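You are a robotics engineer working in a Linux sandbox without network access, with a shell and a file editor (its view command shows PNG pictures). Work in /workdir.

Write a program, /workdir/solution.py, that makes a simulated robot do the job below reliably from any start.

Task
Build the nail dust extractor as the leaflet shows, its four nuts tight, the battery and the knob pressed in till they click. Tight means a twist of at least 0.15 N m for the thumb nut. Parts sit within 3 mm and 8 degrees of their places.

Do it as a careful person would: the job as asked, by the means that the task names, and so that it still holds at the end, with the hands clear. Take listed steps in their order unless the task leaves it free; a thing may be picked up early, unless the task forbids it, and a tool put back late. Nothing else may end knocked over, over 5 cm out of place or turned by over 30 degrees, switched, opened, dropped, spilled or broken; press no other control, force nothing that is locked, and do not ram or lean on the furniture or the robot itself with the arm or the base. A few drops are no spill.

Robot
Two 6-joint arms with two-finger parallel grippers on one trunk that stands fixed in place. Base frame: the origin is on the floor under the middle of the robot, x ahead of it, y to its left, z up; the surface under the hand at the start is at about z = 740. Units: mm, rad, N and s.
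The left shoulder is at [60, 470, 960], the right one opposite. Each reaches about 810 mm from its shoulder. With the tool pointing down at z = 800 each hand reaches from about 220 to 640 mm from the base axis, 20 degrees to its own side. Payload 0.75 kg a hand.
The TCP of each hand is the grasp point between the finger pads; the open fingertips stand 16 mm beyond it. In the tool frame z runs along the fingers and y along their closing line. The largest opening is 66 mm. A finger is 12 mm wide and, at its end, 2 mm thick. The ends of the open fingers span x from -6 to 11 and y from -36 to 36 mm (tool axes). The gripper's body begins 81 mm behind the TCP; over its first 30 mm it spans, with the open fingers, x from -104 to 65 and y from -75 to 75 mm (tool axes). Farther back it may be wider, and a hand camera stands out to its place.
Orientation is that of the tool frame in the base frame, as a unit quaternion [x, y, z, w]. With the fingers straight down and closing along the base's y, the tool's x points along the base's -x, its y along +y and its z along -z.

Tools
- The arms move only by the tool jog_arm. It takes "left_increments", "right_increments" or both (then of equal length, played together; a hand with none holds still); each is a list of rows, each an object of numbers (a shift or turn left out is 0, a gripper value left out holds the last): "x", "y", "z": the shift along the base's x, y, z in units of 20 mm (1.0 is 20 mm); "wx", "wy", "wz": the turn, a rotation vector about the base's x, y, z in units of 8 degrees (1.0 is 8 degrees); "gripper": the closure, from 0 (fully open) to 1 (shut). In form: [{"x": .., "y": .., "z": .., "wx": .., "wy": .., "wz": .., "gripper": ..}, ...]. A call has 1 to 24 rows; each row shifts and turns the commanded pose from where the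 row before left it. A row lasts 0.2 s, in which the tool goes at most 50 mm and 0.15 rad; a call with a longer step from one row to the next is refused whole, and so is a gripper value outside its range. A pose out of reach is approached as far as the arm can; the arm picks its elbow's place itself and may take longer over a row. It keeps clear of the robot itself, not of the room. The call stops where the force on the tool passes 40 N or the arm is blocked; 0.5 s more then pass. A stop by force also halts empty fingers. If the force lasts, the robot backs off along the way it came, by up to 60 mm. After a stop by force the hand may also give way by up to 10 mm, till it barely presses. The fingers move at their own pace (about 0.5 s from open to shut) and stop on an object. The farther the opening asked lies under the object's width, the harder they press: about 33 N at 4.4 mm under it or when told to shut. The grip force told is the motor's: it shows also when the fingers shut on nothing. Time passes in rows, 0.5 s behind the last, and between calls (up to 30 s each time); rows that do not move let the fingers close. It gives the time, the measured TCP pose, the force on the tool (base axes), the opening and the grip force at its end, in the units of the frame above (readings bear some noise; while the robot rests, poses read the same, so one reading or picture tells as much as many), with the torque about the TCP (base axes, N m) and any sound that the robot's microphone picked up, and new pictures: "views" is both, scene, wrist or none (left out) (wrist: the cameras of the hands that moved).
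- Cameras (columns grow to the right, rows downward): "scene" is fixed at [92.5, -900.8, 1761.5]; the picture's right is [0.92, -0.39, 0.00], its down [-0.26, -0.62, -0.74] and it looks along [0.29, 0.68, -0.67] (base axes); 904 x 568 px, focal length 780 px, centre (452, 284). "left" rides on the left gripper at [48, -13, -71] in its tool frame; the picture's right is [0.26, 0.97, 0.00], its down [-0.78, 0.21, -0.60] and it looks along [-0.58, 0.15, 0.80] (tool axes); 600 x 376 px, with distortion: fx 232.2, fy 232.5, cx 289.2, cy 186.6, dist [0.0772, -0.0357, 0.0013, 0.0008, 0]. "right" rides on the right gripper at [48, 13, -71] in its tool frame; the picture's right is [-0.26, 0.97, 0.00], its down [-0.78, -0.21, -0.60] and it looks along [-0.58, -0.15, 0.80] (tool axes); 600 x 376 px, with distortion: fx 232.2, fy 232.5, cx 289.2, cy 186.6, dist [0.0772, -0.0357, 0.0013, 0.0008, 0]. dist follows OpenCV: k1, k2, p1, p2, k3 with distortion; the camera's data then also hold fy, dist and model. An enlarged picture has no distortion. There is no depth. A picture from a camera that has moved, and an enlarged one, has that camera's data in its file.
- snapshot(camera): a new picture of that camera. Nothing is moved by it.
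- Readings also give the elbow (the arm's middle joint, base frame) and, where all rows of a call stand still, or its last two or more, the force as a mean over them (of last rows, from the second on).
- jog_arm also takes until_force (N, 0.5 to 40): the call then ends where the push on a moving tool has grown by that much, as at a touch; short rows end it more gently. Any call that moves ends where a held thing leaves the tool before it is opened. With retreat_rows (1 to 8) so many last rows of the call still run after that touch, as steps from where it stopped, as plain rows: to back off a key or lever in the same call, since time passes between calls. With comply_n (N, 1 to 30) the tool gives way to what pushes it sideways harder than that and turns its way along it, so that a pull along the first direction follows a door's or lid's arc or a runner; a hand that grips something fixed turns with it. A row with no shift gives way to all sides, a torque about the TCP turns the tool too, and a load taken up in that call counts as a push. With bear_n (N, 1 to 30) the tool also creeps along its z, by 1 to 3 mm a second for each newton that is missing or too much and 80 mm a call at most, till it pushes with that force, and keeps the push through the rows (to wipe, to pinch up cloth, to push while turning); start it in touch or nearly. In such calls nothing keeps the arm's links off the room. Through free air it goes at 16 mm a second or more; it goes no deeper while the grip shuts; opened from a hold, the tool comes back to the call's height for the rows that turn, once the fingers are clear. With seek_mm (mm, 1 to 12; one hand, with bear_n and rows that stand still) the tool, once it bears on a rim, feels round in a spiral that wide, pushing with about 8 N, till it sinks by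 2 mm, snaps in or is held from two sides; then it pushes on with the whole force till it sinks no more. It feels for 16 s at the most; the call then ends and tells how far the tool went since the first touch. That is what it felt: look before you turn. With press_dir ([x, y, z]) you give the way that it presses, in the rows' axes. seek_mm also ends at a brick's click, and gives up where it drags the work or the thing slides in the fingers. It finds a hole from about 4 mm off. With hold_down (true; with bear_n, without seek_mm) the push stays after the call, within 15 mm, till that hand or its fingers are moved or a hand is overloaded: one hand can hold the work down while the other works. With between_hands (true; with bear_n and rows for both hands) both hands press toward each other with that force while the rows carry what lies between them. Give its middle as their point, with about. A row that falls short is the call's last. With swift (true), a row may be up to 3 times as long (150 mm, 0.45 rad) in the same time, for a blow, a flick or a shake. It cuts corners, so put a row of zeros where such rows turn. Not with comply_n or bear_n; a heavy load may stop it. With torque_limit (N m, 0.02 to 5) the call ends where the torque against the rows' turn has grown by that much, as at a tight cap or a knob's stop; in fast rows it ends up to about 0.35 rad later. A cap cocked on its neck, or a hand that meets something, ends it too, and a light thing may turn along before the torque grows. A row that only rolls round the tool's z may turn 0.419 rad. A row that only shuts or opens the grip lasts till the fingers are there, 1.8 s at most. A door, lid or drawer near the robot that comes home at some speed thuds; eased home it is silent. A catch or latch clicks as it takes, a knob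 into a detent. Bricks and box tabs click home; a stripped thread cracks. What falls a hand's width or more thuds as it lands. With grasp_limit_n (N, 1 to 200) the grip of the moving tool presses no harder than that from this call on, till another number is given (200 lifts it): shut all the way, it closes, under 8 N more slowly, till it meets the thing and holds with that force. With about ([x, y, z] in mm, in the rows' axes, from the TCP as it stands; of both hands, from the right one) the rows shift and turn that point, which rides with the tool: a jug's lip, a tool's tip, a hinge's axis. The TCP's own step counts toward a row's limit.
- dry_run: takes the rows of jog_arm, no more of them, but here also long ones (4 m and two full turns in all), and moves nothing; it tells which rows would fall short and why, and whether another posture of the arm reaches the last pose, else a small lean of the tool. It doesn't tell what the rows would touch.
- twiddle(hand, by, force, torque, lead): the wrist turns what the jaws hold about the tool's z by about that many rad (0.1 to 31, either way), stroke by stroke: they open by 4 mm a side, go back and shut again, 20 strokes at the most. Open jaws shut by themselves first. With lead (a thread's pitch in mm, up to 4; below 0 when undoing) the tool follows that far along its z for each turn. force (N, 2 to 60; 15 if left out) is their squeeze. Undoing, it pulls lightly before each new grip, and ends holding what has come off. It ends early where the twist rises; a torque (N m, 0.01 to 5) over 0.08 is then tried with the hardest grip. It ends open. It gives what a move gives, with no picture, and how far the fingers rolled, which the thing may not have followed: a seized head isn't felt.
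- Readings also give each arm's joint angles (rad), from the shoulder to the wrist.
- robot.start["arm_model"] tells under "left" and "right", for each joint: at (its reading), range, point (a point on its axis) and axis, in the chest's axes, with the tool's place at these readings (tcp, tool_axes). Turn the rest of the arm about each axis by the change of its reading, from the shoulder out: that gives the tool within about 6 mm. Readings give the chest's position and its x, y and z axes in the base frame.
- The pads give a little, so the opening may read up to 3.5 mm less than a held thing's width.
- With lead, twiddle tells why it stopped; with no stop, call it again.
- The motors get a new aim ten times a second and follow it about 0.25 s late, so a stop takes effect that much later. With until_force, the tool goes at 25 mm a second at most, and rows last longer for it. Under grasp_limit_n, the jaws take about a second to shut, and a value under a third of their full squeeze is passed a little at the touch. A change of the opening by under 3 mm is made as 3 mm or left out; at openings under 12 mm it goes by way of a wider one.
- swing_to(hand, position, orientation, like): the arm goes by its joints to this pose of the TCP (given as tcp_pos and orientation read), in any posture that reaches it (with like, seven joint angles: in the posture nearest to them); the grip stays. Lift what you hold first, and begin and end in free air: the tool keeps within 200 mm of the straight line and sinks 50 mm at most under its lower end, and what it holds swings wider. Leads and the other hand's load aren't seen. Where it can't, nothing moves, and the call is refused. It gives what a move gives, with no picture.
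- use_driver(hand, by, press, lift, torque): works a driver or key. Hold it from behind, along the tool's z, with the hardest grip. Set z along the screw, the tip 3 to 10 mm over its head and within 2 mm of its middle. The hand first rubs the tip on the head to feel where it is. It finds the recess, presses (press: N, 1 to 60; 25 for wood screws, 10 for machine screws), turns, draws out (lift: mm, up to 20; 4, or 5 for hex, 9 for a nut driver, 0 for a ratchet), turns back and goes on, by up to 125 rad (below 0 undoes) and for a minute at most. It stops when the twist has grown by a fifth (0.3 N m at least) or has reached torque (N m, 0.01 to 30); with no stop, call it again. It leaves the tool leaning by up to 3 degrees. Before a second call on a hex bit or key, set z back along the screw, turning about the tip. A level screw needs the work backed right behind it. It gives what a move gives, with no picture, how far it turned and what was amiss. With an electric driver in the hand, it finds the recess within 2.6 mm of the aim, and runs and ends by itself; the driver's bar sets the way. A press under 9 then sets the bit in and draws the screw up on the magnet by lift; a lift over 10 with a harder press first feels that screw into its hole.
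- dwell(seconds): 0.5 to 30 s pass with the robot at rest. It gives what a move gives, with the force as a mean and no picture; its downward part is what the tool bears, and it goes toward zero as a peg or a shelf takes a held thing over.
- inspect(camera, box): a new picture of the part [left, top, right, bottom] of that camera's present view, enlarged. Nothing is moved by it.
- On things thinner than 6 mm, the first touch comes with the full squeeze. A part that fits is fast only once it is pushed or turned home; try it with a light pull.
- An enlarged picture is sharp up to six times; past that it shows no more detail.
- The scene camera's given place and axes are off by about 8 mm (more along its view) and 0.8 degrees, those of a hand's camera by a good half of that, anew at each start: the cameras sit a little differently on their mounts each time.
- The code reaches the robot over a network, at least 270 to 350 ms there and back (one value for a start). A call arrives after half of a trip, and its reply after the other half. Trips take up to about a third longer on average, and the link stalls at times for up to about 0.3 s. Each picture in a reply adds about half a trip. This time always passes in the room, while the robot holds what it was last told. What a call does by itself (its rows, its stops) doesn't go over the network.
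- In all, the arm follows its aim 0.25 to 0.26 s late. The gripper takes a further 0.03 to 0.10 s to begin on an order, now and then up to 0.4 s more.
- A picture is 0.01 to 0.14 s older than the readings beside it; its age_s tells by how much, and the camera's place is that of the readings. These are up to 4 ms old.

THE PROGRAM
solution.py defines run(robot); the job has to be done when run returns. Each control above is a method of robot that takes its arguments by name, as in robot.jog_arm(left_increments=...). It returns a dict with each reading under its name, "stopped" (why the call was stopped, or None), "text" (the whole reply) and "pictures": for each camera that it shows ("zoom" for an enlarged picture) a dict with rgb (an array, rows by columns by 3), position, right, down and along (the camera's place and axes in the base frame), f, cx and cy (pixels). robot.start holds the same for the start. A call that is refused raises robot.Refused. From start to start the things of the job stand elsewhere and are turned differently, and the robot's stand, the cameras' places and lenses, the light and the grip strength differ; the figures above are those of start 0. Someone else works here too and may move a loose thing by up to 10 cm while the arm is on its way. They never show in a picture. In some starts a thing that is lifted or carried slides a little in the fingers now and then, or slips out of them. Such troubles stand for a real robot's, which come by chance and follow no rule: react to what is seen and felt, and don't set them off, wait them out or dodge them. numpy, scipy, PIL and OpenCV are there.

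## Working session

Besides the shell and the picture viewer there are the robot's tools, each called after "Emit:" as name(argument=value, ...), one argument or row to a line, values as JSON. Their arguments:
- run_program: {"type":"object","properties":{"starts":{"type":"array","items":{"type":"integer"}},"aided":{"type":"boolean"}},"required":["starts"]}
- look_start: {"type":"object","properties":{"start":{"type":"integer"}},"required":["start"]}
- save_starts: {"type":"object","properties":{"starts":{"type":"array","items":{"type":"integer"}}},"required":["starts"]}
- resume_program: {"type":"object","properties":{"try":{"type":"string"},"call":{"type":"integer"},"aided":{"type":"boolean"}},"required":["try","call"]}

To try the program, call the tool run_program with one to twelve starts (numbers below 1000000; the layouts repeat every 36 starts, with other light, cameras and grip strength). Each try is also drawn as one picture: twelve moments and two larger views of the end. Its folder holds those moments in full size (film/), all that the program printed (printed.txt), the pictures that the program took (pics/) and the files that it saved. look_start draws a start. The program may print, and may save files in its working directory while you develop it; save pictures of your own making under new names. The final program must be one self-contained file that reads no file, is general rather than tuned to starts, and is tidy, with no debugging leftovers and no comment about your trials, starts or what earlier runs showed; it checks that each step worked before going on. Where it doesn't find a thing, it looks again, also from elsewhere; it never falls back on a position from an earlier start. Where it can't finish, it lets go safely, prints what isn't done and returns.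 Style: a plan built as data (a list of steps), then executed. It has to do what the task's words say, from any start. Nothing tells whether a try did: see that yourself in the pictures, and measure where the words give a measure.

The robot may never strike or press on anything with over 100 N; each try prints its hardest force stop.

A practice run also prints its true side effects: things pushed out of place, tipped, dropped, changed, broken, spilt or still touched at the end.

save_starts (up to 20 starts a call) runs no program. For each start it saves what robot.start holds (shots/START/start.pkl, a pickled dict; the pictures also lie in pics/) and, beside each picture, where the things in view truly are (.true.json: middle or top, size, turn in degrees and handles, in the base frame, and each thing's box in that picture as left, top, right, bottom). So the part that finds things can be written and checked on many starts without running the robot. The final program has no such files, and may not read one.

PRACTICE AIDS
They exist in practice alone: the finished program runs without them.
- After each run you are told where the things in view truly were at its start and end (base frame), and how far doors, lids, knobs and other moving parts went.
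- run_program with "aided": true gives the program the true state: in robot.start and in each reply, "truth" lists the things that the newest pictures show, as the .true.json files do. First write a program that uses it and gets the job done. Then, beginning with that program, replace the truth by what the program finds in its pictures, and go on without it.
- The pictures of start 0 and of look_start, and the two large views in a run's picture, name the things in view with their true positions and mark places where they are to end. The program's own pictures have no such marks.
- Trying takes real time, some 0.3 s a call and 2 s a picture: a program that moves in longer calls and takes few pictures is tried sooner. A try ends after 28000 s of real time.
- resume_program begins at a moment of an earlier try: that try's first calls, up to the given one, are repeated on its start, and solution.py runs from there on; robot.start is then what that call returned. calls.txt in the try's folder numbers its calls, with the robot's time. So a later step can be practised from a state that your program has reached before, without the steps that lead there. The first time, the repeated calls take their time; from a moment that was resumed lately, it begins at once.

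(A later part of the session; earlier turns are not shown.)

Emit:
run_program(
  starts=[108,110,111,112,114,115,116,117,118,119,129,136],
)

```text
start 108: the program ran to its end; ended at 3597 s after 1827 calls; force stops 0; side effects: none; picture: runs/037_start108/film.png
truly, at the start (base frame, mm): extractor housing middle [511.0, 155.0, 784.0], turned -89.0 degrees; fan damper middle [341.0, 471.0, 745.0], turned 39.0 degrees; fan damper middle [413.0, 342.0, 753.0], turned -103.0 degrees; fan damper middle [346.0, 161.0, 745.0], turned 131.0 degrees; frame spacer middle [424.0, 544.0, 753.0], turned -102.0 degrees; fan damper middle [370.0, 283.0, 745.0], turned 19.0 degrees; frame spacer middle [482.0, 359.0, 753.0], turned -69.0 degrees; extractor fan middle [538.0, 620.0, 760.0], turned -126.0 degrees; filter frame middle [563.0, 406.0, 759.0], turned -90.0 degrees; filter cassette middle [494.0, -249.0, 758.0], turned 118.0 degrees; filter cassette middle [683.0, -291.0, 755.0], turned -144.0 degrees; extractor grille middle [566.0, -67.0, 763.0], turned -88.0 degrees; wrist rest middle [355.0, -106.0, 761.0], turned -101.0 degrees; thumb nut middle [445.0, -18.0, 755.0], turned 148.0 degrees; thumb nut middle [370.0, 56.0, 747.0], turned -100.0 degrees; thumb nut middle [320.0, 49.0, 747.0], turned -48.0 degrees
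truly, at the end (base frame, mm): extractor housing middle [508.0, 157.0, 784.0], turned -90.0 degrees; filter frame middle [483.0, 183.0, 804.0], turned -91.0 degrees; filter cassette middle [483.0, 156.0, 805.0], turned -91.0 degrees; filter cassette middle [484.0, 210.0, 805.0], turned 89.0 degrees; extractor grille middle [483.0, 184.0, 823.0], turned -90.0 degrees; wrist rest middle [588.0, 182.0, 833.0], turned 90.0 degrees; thumb nut middle [431.0, 236.0, 825.0], turned 104.0 degrees; thumb nut middle [430.0, 131.0, 825.0], turned 158.0 degrees; thumb nut middle [536.0, 235.0, 825.0], turned -67.0 degrees; thumb nut middle [535.0, 130.0, 825.0], turned 94.0 degrees; battery pack middle [542.0, 75.0, 781.0], turned 90.0 degrees; speed knob middle [440.0, 75.0, 795.0], turned -141.0 degrees; fan board middle [512.0, 478.0, 745.0], turned -90.0 degrees
DONE

start 110: the program ran to its end; ended at 3496 s after 1777 calls; force stops 0; side effects: none; picture: runs/037_start110/film.png
truly, at the start (base frame, mm): extractor housing middle [510.0, 50.0, 784.0], turned -90.0 degrees; fan damper middle [341.0, 213.0, 745.0], turned 61.0 degrees; frame spacer middle [340.0, 298.0, 745.0], turned 108.0 degrees; fan damper middle [369.0, 32.0, 745.0], turned 57.0 degrees; frame spacer middle [405.0, 333.0, 753.0], turned 149.0 degrees; fan damper middle [378.0, 93.0, 745.0], turned -88.0 degrees; frame spacer middle [348.0, 79.0, 745.0], turned 108.0 degrees; fan damper middle [379.0, 536.0, 745.0], turned -38.0 degrees; frame spacer middle [434.0, 281.0, 753.0], turned -111.0 degrees; extractor fan middle [579.0, 484.0, 760.0], turned -141.0 degrees; filter frame middle [608.0, 288.0, 759.0], turned 154.0 degrees; filter cassette middle [500.0, -368.0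, 758.0], turned -161.0 degrees; filter cassette middle [680.0, -387.0, 756.0], turned 43.0 degrees; extractor grille middle [589.0, -182.0, 763.0], turned -95.0 degrees; wrist rest middle [422.0, -286.0, 763.0], turned -95.0 degrees; thumb nut middle [321.0, -243.0, 747.0], turned -157.0 degrees
truly, at the end (base frame, mm): extractor housing middle [502.0, 58.0, 784.0], turned -90.0 degrees; filter frame middle [477.0, 85.0, 804.0], turned 90.0 degrees; filter cassette middle [478.0, 57.0, 805.0], turned 90.0 degrees; filter cassette middle [478.0, 112.0, 805.0], turned -90.0 degrees; extractor grille middle [477.0, 85.0, 823.0], turned -90.0 degrees; wrist rest middle [582.0, 84.0, 833.0], turned -89.0 degrees; thumb nut middle [530.0, 32.0, 825.0], turned -159.0 degrees; thumb nut middle [425.0, 32.0, 825.0], turned 31.0 degrees; thumb nut middle [530.0, 137.0, 825.0], turned 59.0 degrees; thumb nut middle [425.0, 137.0, 825.0], turned -100.0 degrees; battery pack middle [537.0, -23.0, 781.0], turned -90.0 degrees; speed knob middle [436.0, -24.0, 795.0], turned -11.0 degrees; fan board middle [500.0, 335.0, 745.0], turned -90.0 degrees; grille board middle [532.0, -239.0, 748.0], turned -95.0 degrees
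DONE

start 111: the program ran to its end; ended at 3367 s after 1754 calls; force stops 0; side effects: none; picture: runs/037_start111/film.png
truly, at the start (base frame, mm): extractor housing middle [460.0, 50.0, 784.0], turned -90.0 degrees; fan damper middle [328.0, 175.0, 745.0], turned 109.0 degrees; frame spacer middle [294.0, 521.0, 745.0], turned -44.0 degrees; fan damper middle [378.0, 351.0, 753.0], turned -157.0 degrees; fan damper middle [632.0, 117.0, 745.0], turned 80.0 degrees; frame spacer middle [289.0, 71.0, 745.0], turned 72.0 degrees; fan damper middle [328.0, 514.0, 745.0], turned 172.0 degrees; frame spacer middle [292.0, 145.0, 745.0], turned -89.0 degrees; extractor fan middle [441.0, 520.0, 758.0], turned 31.0 degrees; filter frame middle [570.0, 240.0, 759.0], turned -8.0 degrees; filter cassette middle [560.0, -442.0, 750.0], turned 98.0 degrees; filter cassette middle [707.0, -266.0, 750.0], turned 117.0 degrees; extractor grille middle [502.0, -173.0, 763.0], turned -90.0 degrees; wrist rest middle [362.0, -253.0, 763.0], turned 93.0 degrees; thumb nut middle [300.0, 106.0, 747.0], turned 95.0 degrees; thumb nut middle [281.0, -7.0, 747.0], turned -70.0 degrees
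truly, at the end (base frame, mm): extractor housing middle [461.0, 47.0, 784.0], turned -90.0 degrees; filter frame middle [436.0, 74.0, 804.0], turned 90.0 degrees; filter cassette middle [436.0, 47.0, 805.0], turned -90.0 degrees; filter cassette middle [436.0, 101.0, 805.0], turned -91.0 degrees; extractor grille middle [436.0, 73.0, 823.0], turned -90.0 degrees; wrist rest middle [541.0, 72.0, 833.0], turned 90.0 degrees; thumb nut middle [489.0, 20.0, 825.0], turned 5.0 degrees; thumb nut middle [489.0, 125.0, 825.0], turned -101.0 degrees; thumb nut middle [384.0, 21.0, 825.0], turned -78.0 degrees; thumb nut middle [384.0, 126.0, 825.0], turned 52.0 degrees; battery pack middle [495.0, -35.0, 781.0], turned -90.0 degrees; speed knob middle [394.0, -35.0, 795.0], turned -167.0 degrees; fan board middle [450.0, 335.0, 745.0], turned -90.0 degrees; grille board middle [450.0, -235.0, 748.0], turned -90.0 degrees
the damper at -52, -52: the left hand doesn't get where it is sent
DONE

start 112: the program ran to its end; ended at 3286 s after 1688 calls; force stops 0; side effects: none; picture: runs/037_start112/film.png
truly, at the start (base frame, mm): extractor housing middle [460.0, 50.0, 784.0], turned -90.0 degrees; fan damper middle [278.0, 324.0, 745.0], turned 105.0 degrees; frame spacer middle [379.0, 558.0, 745.0], turned -104.0 degrees; fan damper middle [387.0, 473.0, 753.0], turned 12.0 degrees; frame spacer middle [401.0, 234.0, 753.0], turned 34.0 degrees; fan damper middle [339.0, 212.0, 753.0], turned -75.0 degrees; frame spacer middle [288.0, 50.0, 745.0], turned 113.0 degrees; fan damper middle [428.0, 534.0, 745.0], turned 95.0 degrees; frame spacer middle [281.0, 169.0, 745.0], turned 21.0 degrees; extractor fan middle [550.0, 469.0, 760.0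], turned -176.0 degrees; filter frame middle [528.0, 250.0, 759.0], turned 15.0 degrees; filter cassette middle [546.0, -289.0, 758.0], turned -90.0 degrees; filter cassette middle [566.0, -388.0, 757.0], turned 52.0 degrees; extractor grille middle [502.0, -173.0, 763.0], turned -90.0 degrees; wrist rest middle [344.0, -291.0, 763.0], turned -90.0 degrees; thumb nut middle [322.0, -175.0, 755.0], turned 113.0 degrees
truly, at the end (base frame, mm): extractor housing middle [428.0, 67.0, 784.0], turned -90.0 degrees; filter frame middle [403.0, 92.0, 804.0], turned 90.0 degrees; filter cassette middle [404.0, 119.0, 805.0], turned -90.0 degrees; filter cassette middle [404.0, 65.0, 805.0], turned 90.0 degrees; extractor grille middle [403.0, 93.0, 823.0], turned -90.0 degrees; wrist rest middle [508.0, 93.0, 833.0], turned -90.0 degrees; thumb nut middle [456.0, 145.0, 825.0], turned -15.0 degrees; thumb nut middle [456.0, 40.0, 825.0], turned 154.0 degrees; thumb nut middle [351.0, 145.0, 825.0], turned 72.0 degrees; thumb nut middle [351.0, 40.0, 825.0], turned 83.0 degrees; battery pack middle [462.0, -15.0, 781.0], turned -90.0 degrees; speed knob middle [361.0, -15.0, 795.0], turned -148.0 degrees; fan board middle [450.0, 335.0, 745.0], turned -90.0 degrees; grille board middle [450.0, -235.0, 748.0], turned -90.0 degrees
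DONE

start 114: the program ran to its end; ended at 3236 s after 1674 calls; force stops 0; side effects: none; picture: runs/037_start114/film.png
truly, at the start (base frame, mm): extractor housing middle [475.0, -9.0, 784.0], turned -93.0 degrees; fan damper middle [280.0, 263.0, 745.0], turned 111.0 degrees; frame spacer middle [288.0, 329.0, 745.0], turned -177.0 degrees; fan damper middle [294.0, 71.0, 745.0], turned 24.0 degrees; frame spacer middle [403.0, 145.0, 753.0], turned -179.0 degrees; fan damper middle [269.0, -8.0, 745.0], turned -175.0 degrees; frame spacer middle [389.0, 519.0, 745.0], turned 159.0 degrees; fan damper middle [369.0, 254.0, 753.0], turned 172.0 degrees; frame spacer middle [277.0, 398.0, 745.0], turned -102.0 degrees; extractor fan middle [574.0, 409.0, 760.0], turned 56.0 degrees; filter frame middle [576.0, 202.0, 759.0], turned -20.0 degrees; filter cassette middle [386.0, -478.0, 750.0], turned -81.0 degrees; filter cassette middle [581.0, -370.0, 758.0], turned 92.0 degrees; extractor grille middle [502.0, -223.0, 763.0], turned -90.0 degrees; wrist rest middle [363.0, -314.0, 763.0], turned 92.0 degrees; thumb nut middle [455.0, 141.0, 755.0], turned 125.0 degrees
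truly, at the end (base frame, mm): extractor housing middle [474.0, -11.0, 784.0], turned -93.0 degrees; filter frame middle [450.0, 17.0, 804.0], turned 87.0 degrees; filter cassette middle [452.0, 44.0, 805.0], turned 87.0 degrees; filter cassette middle [449.0, -10.0, 805.0], turned 87.0 degrees; extractor grille middle [450.0, 17.0, 823.0], turned -93.0 degrees; wrist rest middle [555.0, 12.0, 833.0], turned -92.0 degrees; thumb nut middle [505.0, 66.0, 825.0], turned 102.0 degrees; thumb nut middle [500.0, -39.0, 825.0], turned 132.0 degrees; thumb nut middle [395.0, -33.0, 825.0], turned 89.0 degrees; thumb nut middle [400.0, 72.0, 825.0], turned -136.0 degrees; battery pack middle [504.0, -94.0, 781.0], turned -93.0 degrees; speed knob middle [403.0, -89.0, 795.0], turned -159.0 degrees; grille board middle [450.0, -285.0, 748.0], turned -90.0 degrees; fan board middle [450.0, 285.0, 745.0], turned -90.0 degrees
the fan at 0, 0: stopped in row 7 (left hand): the held thing left the tool; the commanded pose is now the measured one
the grille at 0, 0: stopped in row 5 (right hand): the held thing left the tool; the commanded pose is now the measured one
DONE

start 115: the program ran to its end; ended at 3279 s after 1761 calls; force stops 0; side effects: none; picture: runs/037_start115/film.png
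truly, at the start (base frame, mm): extractor housing middle [460.0, 0.0, 784.0], turned -90.0 degrees; fan damper middle [586.0, 190.0, 747.0], turned 92.0 degrees; frame spacer middle [375.0, 270.0, 753.0], turned 168.0 degrees; frame spacer middle [262.0, 419.0, 745.0], turned 93.0 degrees; fan damper middle [370.0, 153.0, 753.0], turned -71.0 degrees; frame spacer middle [314.0, 213.0, 753.0], turned -81.0 degrees; fan damper middle [275.0, 373.0, 745.0], turned -41.0 degrees; frame spacer middle [375.0, 501.0, 745.0], turned 141.0 degrees; extractor fan middle [539.0, 337.0, 760.0], turned -3.0 degrees; filter frame middle [495.0, 189.0, 759.0], turned -178.0 degrees; filter cassette middle [486.0, -486.0, 750.0], turned -124.0 degrees; filter cassette middle [574.0, -462.0, 755.0], turned 160.0 degrees; extractor grille middle [502.0, -223.0, 763.0], turned -90.0 degrees; wrist rest middle [346.0, -427.0, 763.0], turned 66.0 degrees; thumb nut middle [607.0, -76.0, 747.0], turned 176.0 degrees; thumb nut middle [706.0, -321.0, 747.0], turned -96.0 degrees
truly, at the end (base frame, mm): extractor housing middle [429.0, 4.0, 784.0], turned -90.0 degrees; extractor fan middle [404.0, 30.0, 770.0], turned 0.0 degrees; filter frame middle [404.0, 30.0, 804.0], turned -90.0 degrees; filter cassette middle [405.0, 4.0, 805.0], turned -90.0 degrees; filter cassette middle [404.0, 58.0, 805.0], turned -90.0 degrees; extractor grille middle [404.0, 31.0, 823.0], turned -90.0 degrees; wrist rest middle [508.0, 30.0, 833.0], turned 90.0 degrees; thumb nut middle [352.0, -22.0, 825.0], turned 87.0 degrees; thumb nut middle [456.0, 83.0, 825.0], turned -82.0 degrees; thumb nut middle [457.0, -22.0, 825.0], turned 95.0 degrees; thumb nut middle [351.0, 83.0, 825.0], turned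 53.0 degrees; battery pack middle [464.0, -78.0, 781.0], turned -90.0 degrees; speed knob middle [362.0, -78.0, 795.0], turned 112.0 degrees; fan board middle [441.0, 288.0, 745.0], turned -88.0 degrees; grille board middle [450.0, -285.0, 748.0], turned -90.0 degrees
the spacer at 52, 52: the spacer isn't where it was
the nut at -52, -52: stopped in row 5 (right hand): the held thing left the tool; the commanded pose is now the measured one
DONE

start 116: the program ran to its end; ended at 3587 s after 1784 calls; force stops 0; side effects: none; picture: runs/037_start116/film.png
truly, at the start (base frame, mm): extractor housing middle [469.0, 93.0, 784.0], turned -86.0 degrees; fan damper middle [271.0, 265.0, 745.0], turned 83.0 degrees; frame spacer middle [292.0, 425.0, 745.0], turned -12.0 degrees; fan damper middle [620.0, 230.0, 745.0], turned -4.0 degrees; frame spacer middle [379.0, 230.0, 745.0], turned 132.0 degrees; fan damper middle [486.0, 577.0, 745.0], turned 24.0 degrees; frame spacer middle [328.0, 431.0, 753.0], turned -62.0 degrees; frame spacer middle [660.0, 300.0, 745.0], turned -99.0 degrees; extractor fan middle [325.0, 532.0, 759.0], turned 177.0 degrees; filter frame middle [501.0, 373.0, 759.0], turned 115.0 degrees; filter cassette middle [451.0, -350.0, 756.0], turned -150.0 degrees; filter cassette middle [581.0, -350.0, 756.0], turned 162.0 degrees; extractor grille middle [502.0, -123.0, 763.0], turned -90.0 degrees; wrist rest middle [344.0, -241.0, 763.0], turned -90.0 degrees; thumb nut middle [300.0, -11.0, 747.0], turned 48.0 degrees; thumb nut middle [325.0, 75.0, 747.0], turned -126.0 degrees
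truly, at the end (base frame, mm): extractor housing middle [472.0, 90.0, 784.0], turned -87.0 degrees; filter frame middle [446.0, 115.0, 804.0], turned 93.0 degrees; filter cassette middle [447.0, 87.0, 805.0], turned 93.0 degrees; filter cassette middle [445.0, 141.0, 805.0], turned -87.0 degrees; extractor grille middle [445.0, 114.0, 823.0], turned -87.0 degrees; wrist rest middle [551.0, 120.0, 833.0], turned -87.0 degrees; thumb nut middle [495.0, 170.0, 825.0], turned 21.0 degrees; thumb nut middle [501.0, 65.0, 825.0], turned 153.0 degrees; thumb nut middle [396.0, 59.0, 825.0], turned 53.0 degrees; thumb nut middle [390.0, 164.0, 825.0], turned -24.0 degrees; battery pack middle [511.0, 10.0, 781.0], turned 93.0 degrees; speed knob middle [410.0, 4.0, 795.0], turned 7.0 degrees; fan board middle [450.0, 385.0, 745.0], turned -102.0 degrees; grille board middle [450.0, -185.0, 748.0], turned -90.0 degrees
the cassette at 0, 27: the cassette isn't where it was
the cassette at 0, 27: stopped in row 7 (right hand): the held thing left the tool; the commanded pose is now the measured one
the battery at 60, -108: stopped in row 7 (right hand): the held thing left the tool; the commanded pose is now the measured one
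DONE

start 117: the program ran to its end; ended at 3293 s after 1759 calls; force stops 0; side effects: none; picture: runs/037_start117/film.png
truly, at the start (base frame, mm): extractor housing middle [443.0, 97.0, 784.0], turned -89.0 degrees; fan damper middle [279.0, 342.0, 745.0], turned -143.0 degrees; frame spacer middle [287.0, 464.0, 745.0], turned 68.0 degrees; fan damper middle [392.0, 592.0, 745.0], turned 150.0 degrees; frame spacer middle [414.0, 459.0, 753.0], turned 83.0 degrees; fan damper middle [281.0, 172.0, 745.0], turned 161.0 degrees; frame spacer middle [588.0, 179.0, 745.0], turned 147.0 degrees; fan damper middle [584.0, 441.0, 753.0], turned -80.0 degrees; frame spacer middle [273.0, 285.0, 745.0], turned 61.0 degrees; extractor fan middle [492.0, 545.0, 759.0], turned 180.0 degrees; filter frame middle [480.0, 307.0, 759.0], turned -121.0 degrees; filter cassette middle [679.0, -400.0, 750.0], turned 94.0 degrees; filter cassette middle [541.0, -287.0, 758.0], turned -113.0 degrees; extractor grille middle [502.0, -123.0, 763.0], turned -90.0 degrees; wrist rest middle [338.0, -286.0, 763.0], turned -103.0 degrees; thumb nut middle [288.0, 40.0, 747.0], turned 138.0 degrees
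truly, at the end (base frame, mm): extractor housing middle [440.0, 102.0, 784.0], turned -90.0 degrees; filter frame middle [414.0, 128.0, 804.0], turned -89.0 degrees; filter cassette middle [414.0, 155.0, 805.0], turned -90.0 degrees; filter cassette middle [415.0, 101.0, 805.0], turned 90.0 degrees; extractor grille middle [414.0, 129.0, 823.0], turned -90.0 degrees; wrist rest middle [520.0, 129.0, 833.0], turned -90.0 degrees; thumb nut middle [467.0, 181.0, 825.0], turned 71.0 degrees; thumb nut middle [362.0, 75.0, 825.0], turned -67.0 degrees; thumb nut middle [362.0, 180.0, 825.0], turned 171.0 degrees; thumb nut middle [467.0, 76.0, 825.0], turned 148.0 degrees; battery pack middle [475.0, 20.0, 781.0], turned 90.0 degrees; fan board middle [450.0, 385.0, 745.0], turned -90.0 degrees; grille board middle [450.0, -185.0, 748.0], turned -90.0 degrees
DONE

start 118: the program ran to its end; ended at 3988 s after 2016 calls; force stops 0; side effects: none; picture: runs/037_start118/film.png
truly, at the start (base frame, mm): extractor housing middle [502.0, -3.0, 784.0], turned 88.0 degrees; fan damper middle [259.0, 323.0, 745.0], turned -173.0 degrees; frame spacer middle [264.0, 248.0, 745.0], turned -110.0 degrees; fan damper middle [293.0, 317.0, 745.0], turned -172.0 degrees; frame spacer middle [277.0, 443.0, 745.0], turned 27.0 degrees; fan damper middle [394.0, 287.0, 753.0], turned 61.0 degrees; frame spacer middle [369.0, 447.0, 753.0], turned 8.0 degrees; fan damper middle [326.0, 53.0, 745.0], turned 13.0 degrees; frame spacer middle [282.0, 404.0, 745.0], turned 75.0 degrees; extractor fan middle [511.0, 495.0, 758.0], turned 12.0 degrees; filter frame middle [531.0, 244.0, 759.0], turned -85.0 degrees; filter cassette middle [481.0, -496.0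, 750.0], turned 54.0 degrees; filter cassette middle [615.0, -390.0, 755.0], turned -97.0 degrees; extractor grille middle [502.0, -223.0, 763.0], turned -90.0 degrees; wrist rest middle [344.0, -341.0, 763.0], turned -90.0 degrees; thumb nut middle [290.0, -116.0, 747.0], turned -155.0 degrees
truly, at the end (base frame, mm): extractor housing middle [484.0, 11.0, 784.0], turned 89.0 degrees; filter frame middle [510.0, -15.0, 804.0], turned -91.0 degrees; filter cassette middle [510.0, 12.0, 805.0], turned -91.0 degrees; filter cassette middle [510.0, -42.0, 805.0], turned -91.0 degrees; extractor grille middle [510.0, -15.0, 823.0], turned -90.0 degrees; wrist rest middle [404.0, -15.0, 833.0], turned -91.0 degrees; thumb nut middle [457.0, 37.0, 825.0], turned -172.0 degrees; thumb nut middle [561.0, -69.0, 825.0], turned 127.0 degrees; thumb nut middle [562.0, 36.0, 825.0], turned 103.0 degrees; thumb nut middle [456.0, -68.0, 825.0], turned -113.0 degrees; battery pack middle [450.0, 93.0, 781.0], turned 89.0 degrees; speed knob middle [552.0, 92.0, 795.0], turned 103.0 degrees; fan board middle [473.0, 311.0, 745.0], turned -85.0 degrees; grille board middle [450.0, -285.0, 748.0], turned -90.0 degrees
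the damper at -52, 52: the damper isn't where it was
the spacer at -52, 52: the spacer doesn't sit right in the hand
DONE

start 119: the program ran to its end; ended at 4602 s after 2365 calls; force stops 0; side effects: none; picture: runs/037_start119/film.png
truly, at the start (base frame, mm): extractor housing middle [510.0, 50.0, 784.0], turned -90.0 degrees; fan damper middle [335.0, 423.0, 745.0], turned -105.0 degrees; frame spacer middle [450.0, 247.0, 753.0], turned 6.0 degrees; fan damper middle [317.0, 124.0, 745.0], turned -133.0 degrees; fan damper middle [549.0, 554.0, 745.0], turned 8.0 degrees; frame spacer middle [393.0, 572.0, 745.0], turned 55.0 degrees; fan damper middle [332.0, 261.0, 745.0], turned 130.0 degrees; frame spacer middle [361.0, 167.0, 745.0], turned -175.0 degrees; extractor fan middle [562.0, 407.0, 760.0], turned -91.0 degrees; filter frame middle [560.0, 263.0, 759.0], turned -91.0 degrees; filter cassette middle [593.0, -370.0, 758.0], turned -2.0 degrees; filter cassette middle [316.0, -309.0, 750.0], turned -179.0 degrees; extractor grille middle [604.0, -158.0, 763.0], turned -178.0 degrees; wrist rest middle [423.0, -411.0, 761.0], turned -111.0 degrees; thumb nut middle [321.0, -145.0, 747.0], turned 48.0 degrees; thumb nut middle [406.0, -228.0, 755.0], turned 20.0 degrees
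truly, at the end (base frame, mm): extractor housing middle [508.0, 56.0, 784.0], turned -90.0 degrees; filter frame middle [483.0, 82.0, 804.0], turned -90.0 degrees; filter cassette middle [483.0, 108.0, 805.0], turned 90.0 degrees; filter cassette middle [483.0, 55.0, 805.0], turned -90.0 degrees; extractor grille middle [483.0, 82.0, 823.0], turned -90.0 degrees; wrist rest middle [588.0, 83.0, 833.0], turned -90.0 degrees; thumb nut middle [430.0, 134.0, 825.0], turned -42.0 degrees; thumb nut middle [535.0, 134.0, 825.0], turned -105.0 degrees; thumb nut middle [430.0, 29.0, 825.0], turned -172.0 degrees; battery pack middle [543.0, -26.0, 781.0], turned 90.0 degrees; speed knob middle [441.0, -26.0, 795.0], turned -9.0 degrees; fan board middle [509.0, 336.0, 745.0], turned -91.0 degrees; grille board middle [509.0, -237.0, 748.0], turned -91.0 degrees
the damper at 52, 52: the damper isn't where it was
the grille at 0, 0: the right hand doesn't get where it is sent
the battery at 60, -108: there is no free way for the right hand
the battery at 60, -108: stopped in row 7 (right hand): the held thing left the tool; the commanded pose is now the measured one
the battery at 60, -108: there is no free way for the right hand
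the battery at 60, -108: there is no free way for the right hand
the battery at 60, -108: the right hand doesn't get where it is sent
the battery at 60, -108: the right hand doesn't get where it is sent
DONE

start 129: the program ran to its end; ended at 2676 s after 1348 calls; force stops 0; side effects: none; picture: runs/037_start129/film.png
truly, at the start (base frame, mm): extractor housing middle [516.0, 157.0, 784.0], turned -93.0 degrees; fan damper middle [395.0, 359.0, 753.0], turned -148.0 degrees; frame spacer middle [370.0, 159.0, 745.0], turned -61.0 degrees; fan damper middle [436.0, 439.0, 753.0], turned 105.0 degrees; frame spacer middle [336.0, 327.0, 745.0], turned -77.0 degrees; fan damper middle [332.0, 220.0, 745.0], turned -42.0 degrees; frame spacer middle [337.0, 581.0, 745.0], turned -55.0 degrees; fan damper middle [325.0, 475.0, 745.0], turned 47.0 degrees; frame spacer middle [353.0, 390.0, 745.0], turned -57.0 degrees; extractor fan middle [548.0, 575.0, 760.0], turned 1.0 degrees; filter frame middle [554.0, 401.0, 759.0], turned -106.0 degrees; filter cassette middle [475.0, -368.0, 750.0], turned -79.0 degrees; filter cassette middle [593.0, -319.0, 755.0], turned 178.0 degrees; extractor grille middle [589.0, -83.0, 763.0], turned -97.0 degrees; wrist rest middle [381.0, -237.0, 763.0], turned -70.0 degrees; thumb nut middle [412.0, -78.0, 755.0], turned -58.0 degrees
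truly, at the end (base frame, mm): extractor housing middle [515.0, 158.0, 784.0], turned -93.0 degrees; frame spacer middle [546.0, 234.0, 788.0], turned -94.0 degrees; fan damper middle [542.0, 130.0, 753.0], turned 105.0 degrees; fan damper middle [546.0, 235.0, 753.0], turned -30.0 degrees; extractor fan middle [492.0, 184.0, 770.0], turned -3.0 degrees; filter frame middle [492.0, 184.0, 804.0], turned -93.0 degrees; filter cassette middle [491.0, 157.0, 805.0], turned 87.0 degrees; filter cassette middle [493.0, 211.0, 805.0], turned -93.0 degrees; extractor grille middle [589.0, -83.0, 763.0], turned -97.0 degrees; wrist rest middle [596.0, 180.0, 833.0], turned 88.0 degrees; thumb nut middle [412.0, -78.0, 755.0], turned -58.0 degrees; thumb nut middle [462.0, -46.0, 755.0], turned 37.0 degrees; thumb nut middle [373.0, 61.0, 747.0], turned 155.0 degrees; thumb nut middle [315.0, -18.0, 747.0], turned 167.0 degrees; battery pack middle [546.0, 74.0, 781.0], turned 87.0 degrees; speed knob middle [444.0, 79.0, 795.0], turned -15.0 degrees
the grille at 0, 0: the grille can't be got to its place
the grille at 0, 0: the grille can't be got to its place
the grille at 0, 0: the grille can't be got to its place
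the grille at 0, 0: the grille can't be got to its place
the grille at 0, 0: the grille can't be got to its place
the grille at 0, 0: the grille can't be got to its place
the grille at 0, 0: the grille can't be got to its place
the grille at 0, 0: the grille can't be got to its place
the grille at 0, 0: the grille can't be got to its place
the knob at -42, -108: the knob doesn't sit right in the hand
the battery at 60, -108: stopped in row 7 (left hand): the held thing left the tool; the commanded pose is now the measured one
the battery at 60, -108: stopped in row 6 (left hand): the held thing left the tool; the commanded pose is now the measured one
the battery at 60, -108: stopped in row 6 (left hand): the held thing left the tool; the commanded pose is now the measured one
the wrist rest at 105, 0: stopped in row 6 (left hand): the held thing left the tool; the commanded pose is now the measured one
FAILED [0]

start 136: the program ran to its end; ended at 3553 s after 1877 calls; force stops 0; side effects: none; picture: runs/037_start136/film.png
truly, at the start (base frame, mm): extractor housing middle [510.0, 150.0, 784.0], turned -90.0 degrees; fan damper middle [373.0, 258.0, 745.0], turned -130.0 degrees; frame spacer middle [666.0, 296.0, 745.0], turned 2.0 degrees; fan damper middle [458.0, 587.0, 753.0], turned 99.0 degrees; frame spacer middle [310.0, 286.0, 745.0], turned -37.0 degrees; fan damper middle [389.0, 452.0, 753.0], turned 110.0 degrees; frame spacer middle [315.0, 153.0, 745.0], turned -47.0 degrees; fan damper middle [334.0, 378.0, 745.0], turned -22.0 degrees; frame spacer middle [338.0, 430.0, 745.0], turned 55.0 degrees; extractor fan middle [660.0, 518.0, 759.0], turned 8.0 degrees; filter frame middle [555.0, 374.0, 759.0], turned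 -91.0 degrees; filter cassette middle [539.0, -356.0, 750.0], turned -13.0 degrees; filter cassette middle [670.0, -362.0, 750.0], turned 23.0 degrees; extractor grille middle [552.0, -73.0, 763.0], turned -90.0 degrees; wrist rest middle [394.0, -191.0, 763.0], turned -90.0 degrees; thumb nut middle [333.0, -89.0, 747.0], turned 152.0 degrees
truly, at the end (base frame, mm): extractor housing middle [506.0, 153.0, 784.0], turned -90.0 degrees; filter frame middle [481.0, 179.0, 804.0], turned -90.0 degrees; filter cassette middle [482.0, 206.0, 805.0], turned 90.0 degrees; filter cassette middle [481.0, 152.0, 805.0], turned 90.0 degrees; extractor grille middle [481.0, 179.0, 823.0], turned -90.0 degrees; wrist rest middle [586.0, 179.0, 833.0], turned -90.0 degrees; thumb nut middle [428.0, 127.0, 825.0], turned 121.0 degrees; thumb nut middle [429.0, 232.0, 825.0], turned -170.0 degrees; thumb nut middle [533.0, 126.0, 825.0], turned -15.0 degrees; thumb nut middle [534.0, 231.0, 825.0], turned 44.0 degrees; battery pack middle [540.0, 71.0, 781.0], turned 90.0 degrees; speed knob middle [439.0, 71.0, 795.0], turned -160.0 degrees; fan board middle [505.0, 447.0, 745.0], turned -91.0 degrees; grille board middle [500.0, -135.0, 748.0], turned -90.0 degrees
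the nut at 52, -52: it isn't between the fingers
DONE
```

```bash
cd /workdir; grep -v '  fit\|TEXT\|  dip\|  turn' runs/037_start129/log.txt | grep -n -i -A40 'grille' | cut -c1-220 | head -90; ls runs/037_start129/*.pkl
```

```text
14: EX 217 [596.9 -78.4 754. ] ['grille'] ('grille', array([591.9, -80.4, 756.6]), 'tilt 0')
15- EX 222 [551.9 407.6 754. ] ['frame'] ('frame', array([554.3, 403.3, 749.2]), 'tilt 0')
16- EX 227 [ 547.6 -275.9  752. ] ['nut', 'knob'] ('knob', array([ 544.7, -274.1,  748.5]), 'tilt 0')
17- EX 231 [468.9 -41.3 752. ] ['nut'] ('nut', array([466.4, -43.5, 748.1]), 'tilt 0')
18- EX 235 [417.3 -76.4 752. ] ['nut'] ('nut', array([415.7, -76.2, 747.6]), 'tilt 0')
19- EX 239 [374.7  61.7 752. ] ['nut'] ('nut', array([375.8,  63.1, 740.5]), 'tilt 0')
20- EX 243 [317.7 -17.9 752. ] ['nut'] ('nut', array([318.1, -15.9, 740.3]), 'tilt 0')
21- EX 249 [436.3 441.5 752. ] ['damper'] ('damper', array([435.9, 440.8, 748.9]), 'tilt 0')
22- EX 253 [396.  361.3 752. ] ['damper'] ('damper', array([395.6, 360.3, 748.6]), 'tilt 0')
23- EX 257 [325.9 472.6 752. ] ['damper'] ('damper', array([324.9, 476.3, 741. ]), 'tilt 0')
24- EX 262 [333.  218.4 752. ] ['damper'] ('damper', array([333.5, 220.4, 740.3]), 'tilt 0')
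25- EX 267 [336.6 577.7 752. ] ['spacer'] ('spacer', array([335.4, 581.5, 741.8]), 'tilt 0')
26- EX 271 [352.2 387.1 752. ] ['spacer'] ('spacer', array([353.1, 391. , 740.4]), 'tilt 0')
27- EX 275 [369.4 159.  752. ] ['spacer'] ('spacer', array([372.3, 160.5, 740.7]), 'tilt 0')
28- EX 279 [336.5 323.8 752. ] ['spacer'] ('spacer', array([337.1, 327.5, 740.8]), 'tilt 0')
29-CK 00 call 279 t 681.0
30-housing [493.9 186.5 739.7] -2.1599050436518934 props 6 things 20
31-STEP 0 the damper at 52, 52 call 279 real 585 cpu 85
32- TAKE damper [333.5 220.4 740.3] tilt 0 left lean 0->0 cost 0.0  True call 279
33-   down 288 [ 0.  -0.8 -1.1 -0.3  0.1 -0. ] push 0.6
34-   gap 13.7 11.9
35-   load q0.76 tilt 0.8
36-   load q0.73 tilt 0.5
37-   housing q0.59 236 [ 0.2  0.1  0.3 -0.  -0.  -0.1]
38-   down 299 [ 0.  -0.  -0.7  0.  -0.2 -0.1] push 0.0
39-   load q0.82 tilt 6.1
40-   insert True over -3.1 err [ 0.1 -0.5  0.4  0.  -0.1 -0.1] push 0.3 call 307
41-   sighted q0.87 43 [ 0.3 -0.  -0.4  0.   0.  -0. ] call 311
42-CK 01 call 311 t 755.4
43-STEP 1 the damper at 52, -52 call 311 real 739 cpu 144
44- TAKE damper [435.9 440.8 748.9] tilt 0 left lean 5->5 cost 0.4  True call 311
45-   down 320 [ 0.7 -0.2 -0.1 -0.2 -0.3 -0.1] push 0.0
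46-   gap 14.1 12.2
47-   load q0.86 tilt 0.7
48-   load q0.84 tilt 0.4
49-   housing q0.67 300 [ 0.4 -0.2  0.1  0.1 -0.   0.1]
50-   down 336 [ 0.1  0.   1.   0.1 -0.  -0. ] push -0.8
51-   load q0.84 tilt 0.3
52-   insert True over -2.8 err [-0.6  0.5 -1.6  0.2  0.2 -0.1] push -0.3 call 344
53-   sighted q0.86 42 [ 0.1  0.4 -0.6 -0.  -0.  -0. ] call 348
54-CK 02 call 348 t 806.7
--
192:STEP 12 the grille at 0, 0 call 793 real 1169 cpu 163
193: TROUBLE the grille can't be got to its place call 795
194- RECOVER call 795
195-   MOVE_HOUSING q0.73 [-0.6 -0.1 -0.1  0.  -0.   0.2]
196: EX 804 [591.9 -80.4 760.6] ['grille'] ('grille', array([593.3, -80.8, 756.4]), 'tilt 0')
197: TROUBLE the grille can't be got to its place call 804
198- RECOVER call 804
199: EX 813 [593.3 -80.8 763.3] ['grille'] ('grille', array([593.3, -80.3, 756.8]), 'tilt 0')
200: TROUBLE the grille can't be got to its place call 813
201- RECOVER call 813
202: EX 822 [593.2 -80.3 760.7] ['grille'] ('grille', array([593.1, -80.6, 756.8]), 'tilt 0')
203: TROUBLE the grille can't be got to its place call 822
204- RECOVER call 822
205: EX 831 [593.1 -80.6 760.7] ['grille'] ('grille', array([593.1, -80.4, 756.6]), 'tilt 0')
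206: TROUBLE the grille can't be got to its place call 831
207- RECOVER call 831
208: EX 840 [593.1 -80.4 760.6] ['grille'] ('grille', array([593. , -80.4, 756.6]), 'tilt 0')
209: TROUBLE the grille can't be got to its place call 840
210- RECOVER call 840
211: EX 849 [593.  -80.4 760.6] ['grille'] ('grille', array([593.3, -80.8, 756.3]), 'tilt 0')
212: TROUBLE the grille can't be got to its place call 849
213- RECOVER call 849
214: EX 858 [593.2 -80.8 760.3] ['grille'] ('grille', array([593.3, -80.8, 756.4]), 'tilt 0')
215: TROUBLE the grille can't be got to its place call 858
216- RECOVER call 858
217: EX 867 [593.3 -80.8 760.3] ['grille'] ('grille', array([593.1, -80.4, 756.5]), 'tilt 0')
218: TROUBLE the grille can't be got to its place call 867
219: TROUBLE the grille at 0, 0 failed 9 times call 867
220-Traceback (most recent call last):
221-  File "solution.py", line 2583, in main
222-    try: do_steps(P,w,part)
223-         ~~~~~~~~^^^^^^^^^^
224-  File "solution.py", line 2557, in do_steps
225-    w.do(PLAN[i]); del w.bench.real; checkpoint(P,w,'%02d'%(i+1))
226-    ~~~~^^^^^^^^^
227-  File "solution.py", line 2253, in do
228-    self.persist(step, lambda: self.complete(step), lambda: self.recover(step))
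229-    ~~~~~~~~~~~~^^^^^^^^^^^^^^^^^^^^^^^^^^^^^^^^^^^^^^^^^^^^^^^^^^^^^^^^^^^^^^^
230-  File "solution.py", line 2246, in persist
231-    raise Trouble("%s failed %d times" % (name, self.TRIES))
232:<run_path>.Trouble: the grille at 0, 0 failed 9 times
233-
234-STEP 17 the knob at -42, -108 call 868 real 1800 cpu 679
235- TAKE knob [ 544.7 -274.1  748.5] tilt 0 right lean 25->25 cost 2.0  True call 868
236-   down 878 [ 0.6  0.1 -0.2 -0.3 -0.5  0.2] push 0.5
237-   gap 21.1 19.7
238-   load q0.82 tilt 0.6
239-   load q0.78 tilt 0.3
runs/037_start129/ck_00.pkl
runs/037_start129/ck_01.pkl
runs/037_start129/ck_02.pkl
runs/037_start129/ck_03.pkl
runs/037_start129/ck_04.pkl
runs/037_start129/ck_05.pkl
runs/037_start129/ck_06.pkl
runs/037_start129/ck_07.pkl
runs/037_start129/ck_08.pkl
runs/037_start129/ck_09.pkl
runs/037_start129/ck_10.pkl
runs/037_start129/ck_11.pkl
runs/037_start129/ck_12.pkl
runs/037_start129/ck_18.pkl
runs/037_start129/ck_19.pkl
runs/037_start129/ck_20.pkl
runs/037_start129/rec.pkl
```

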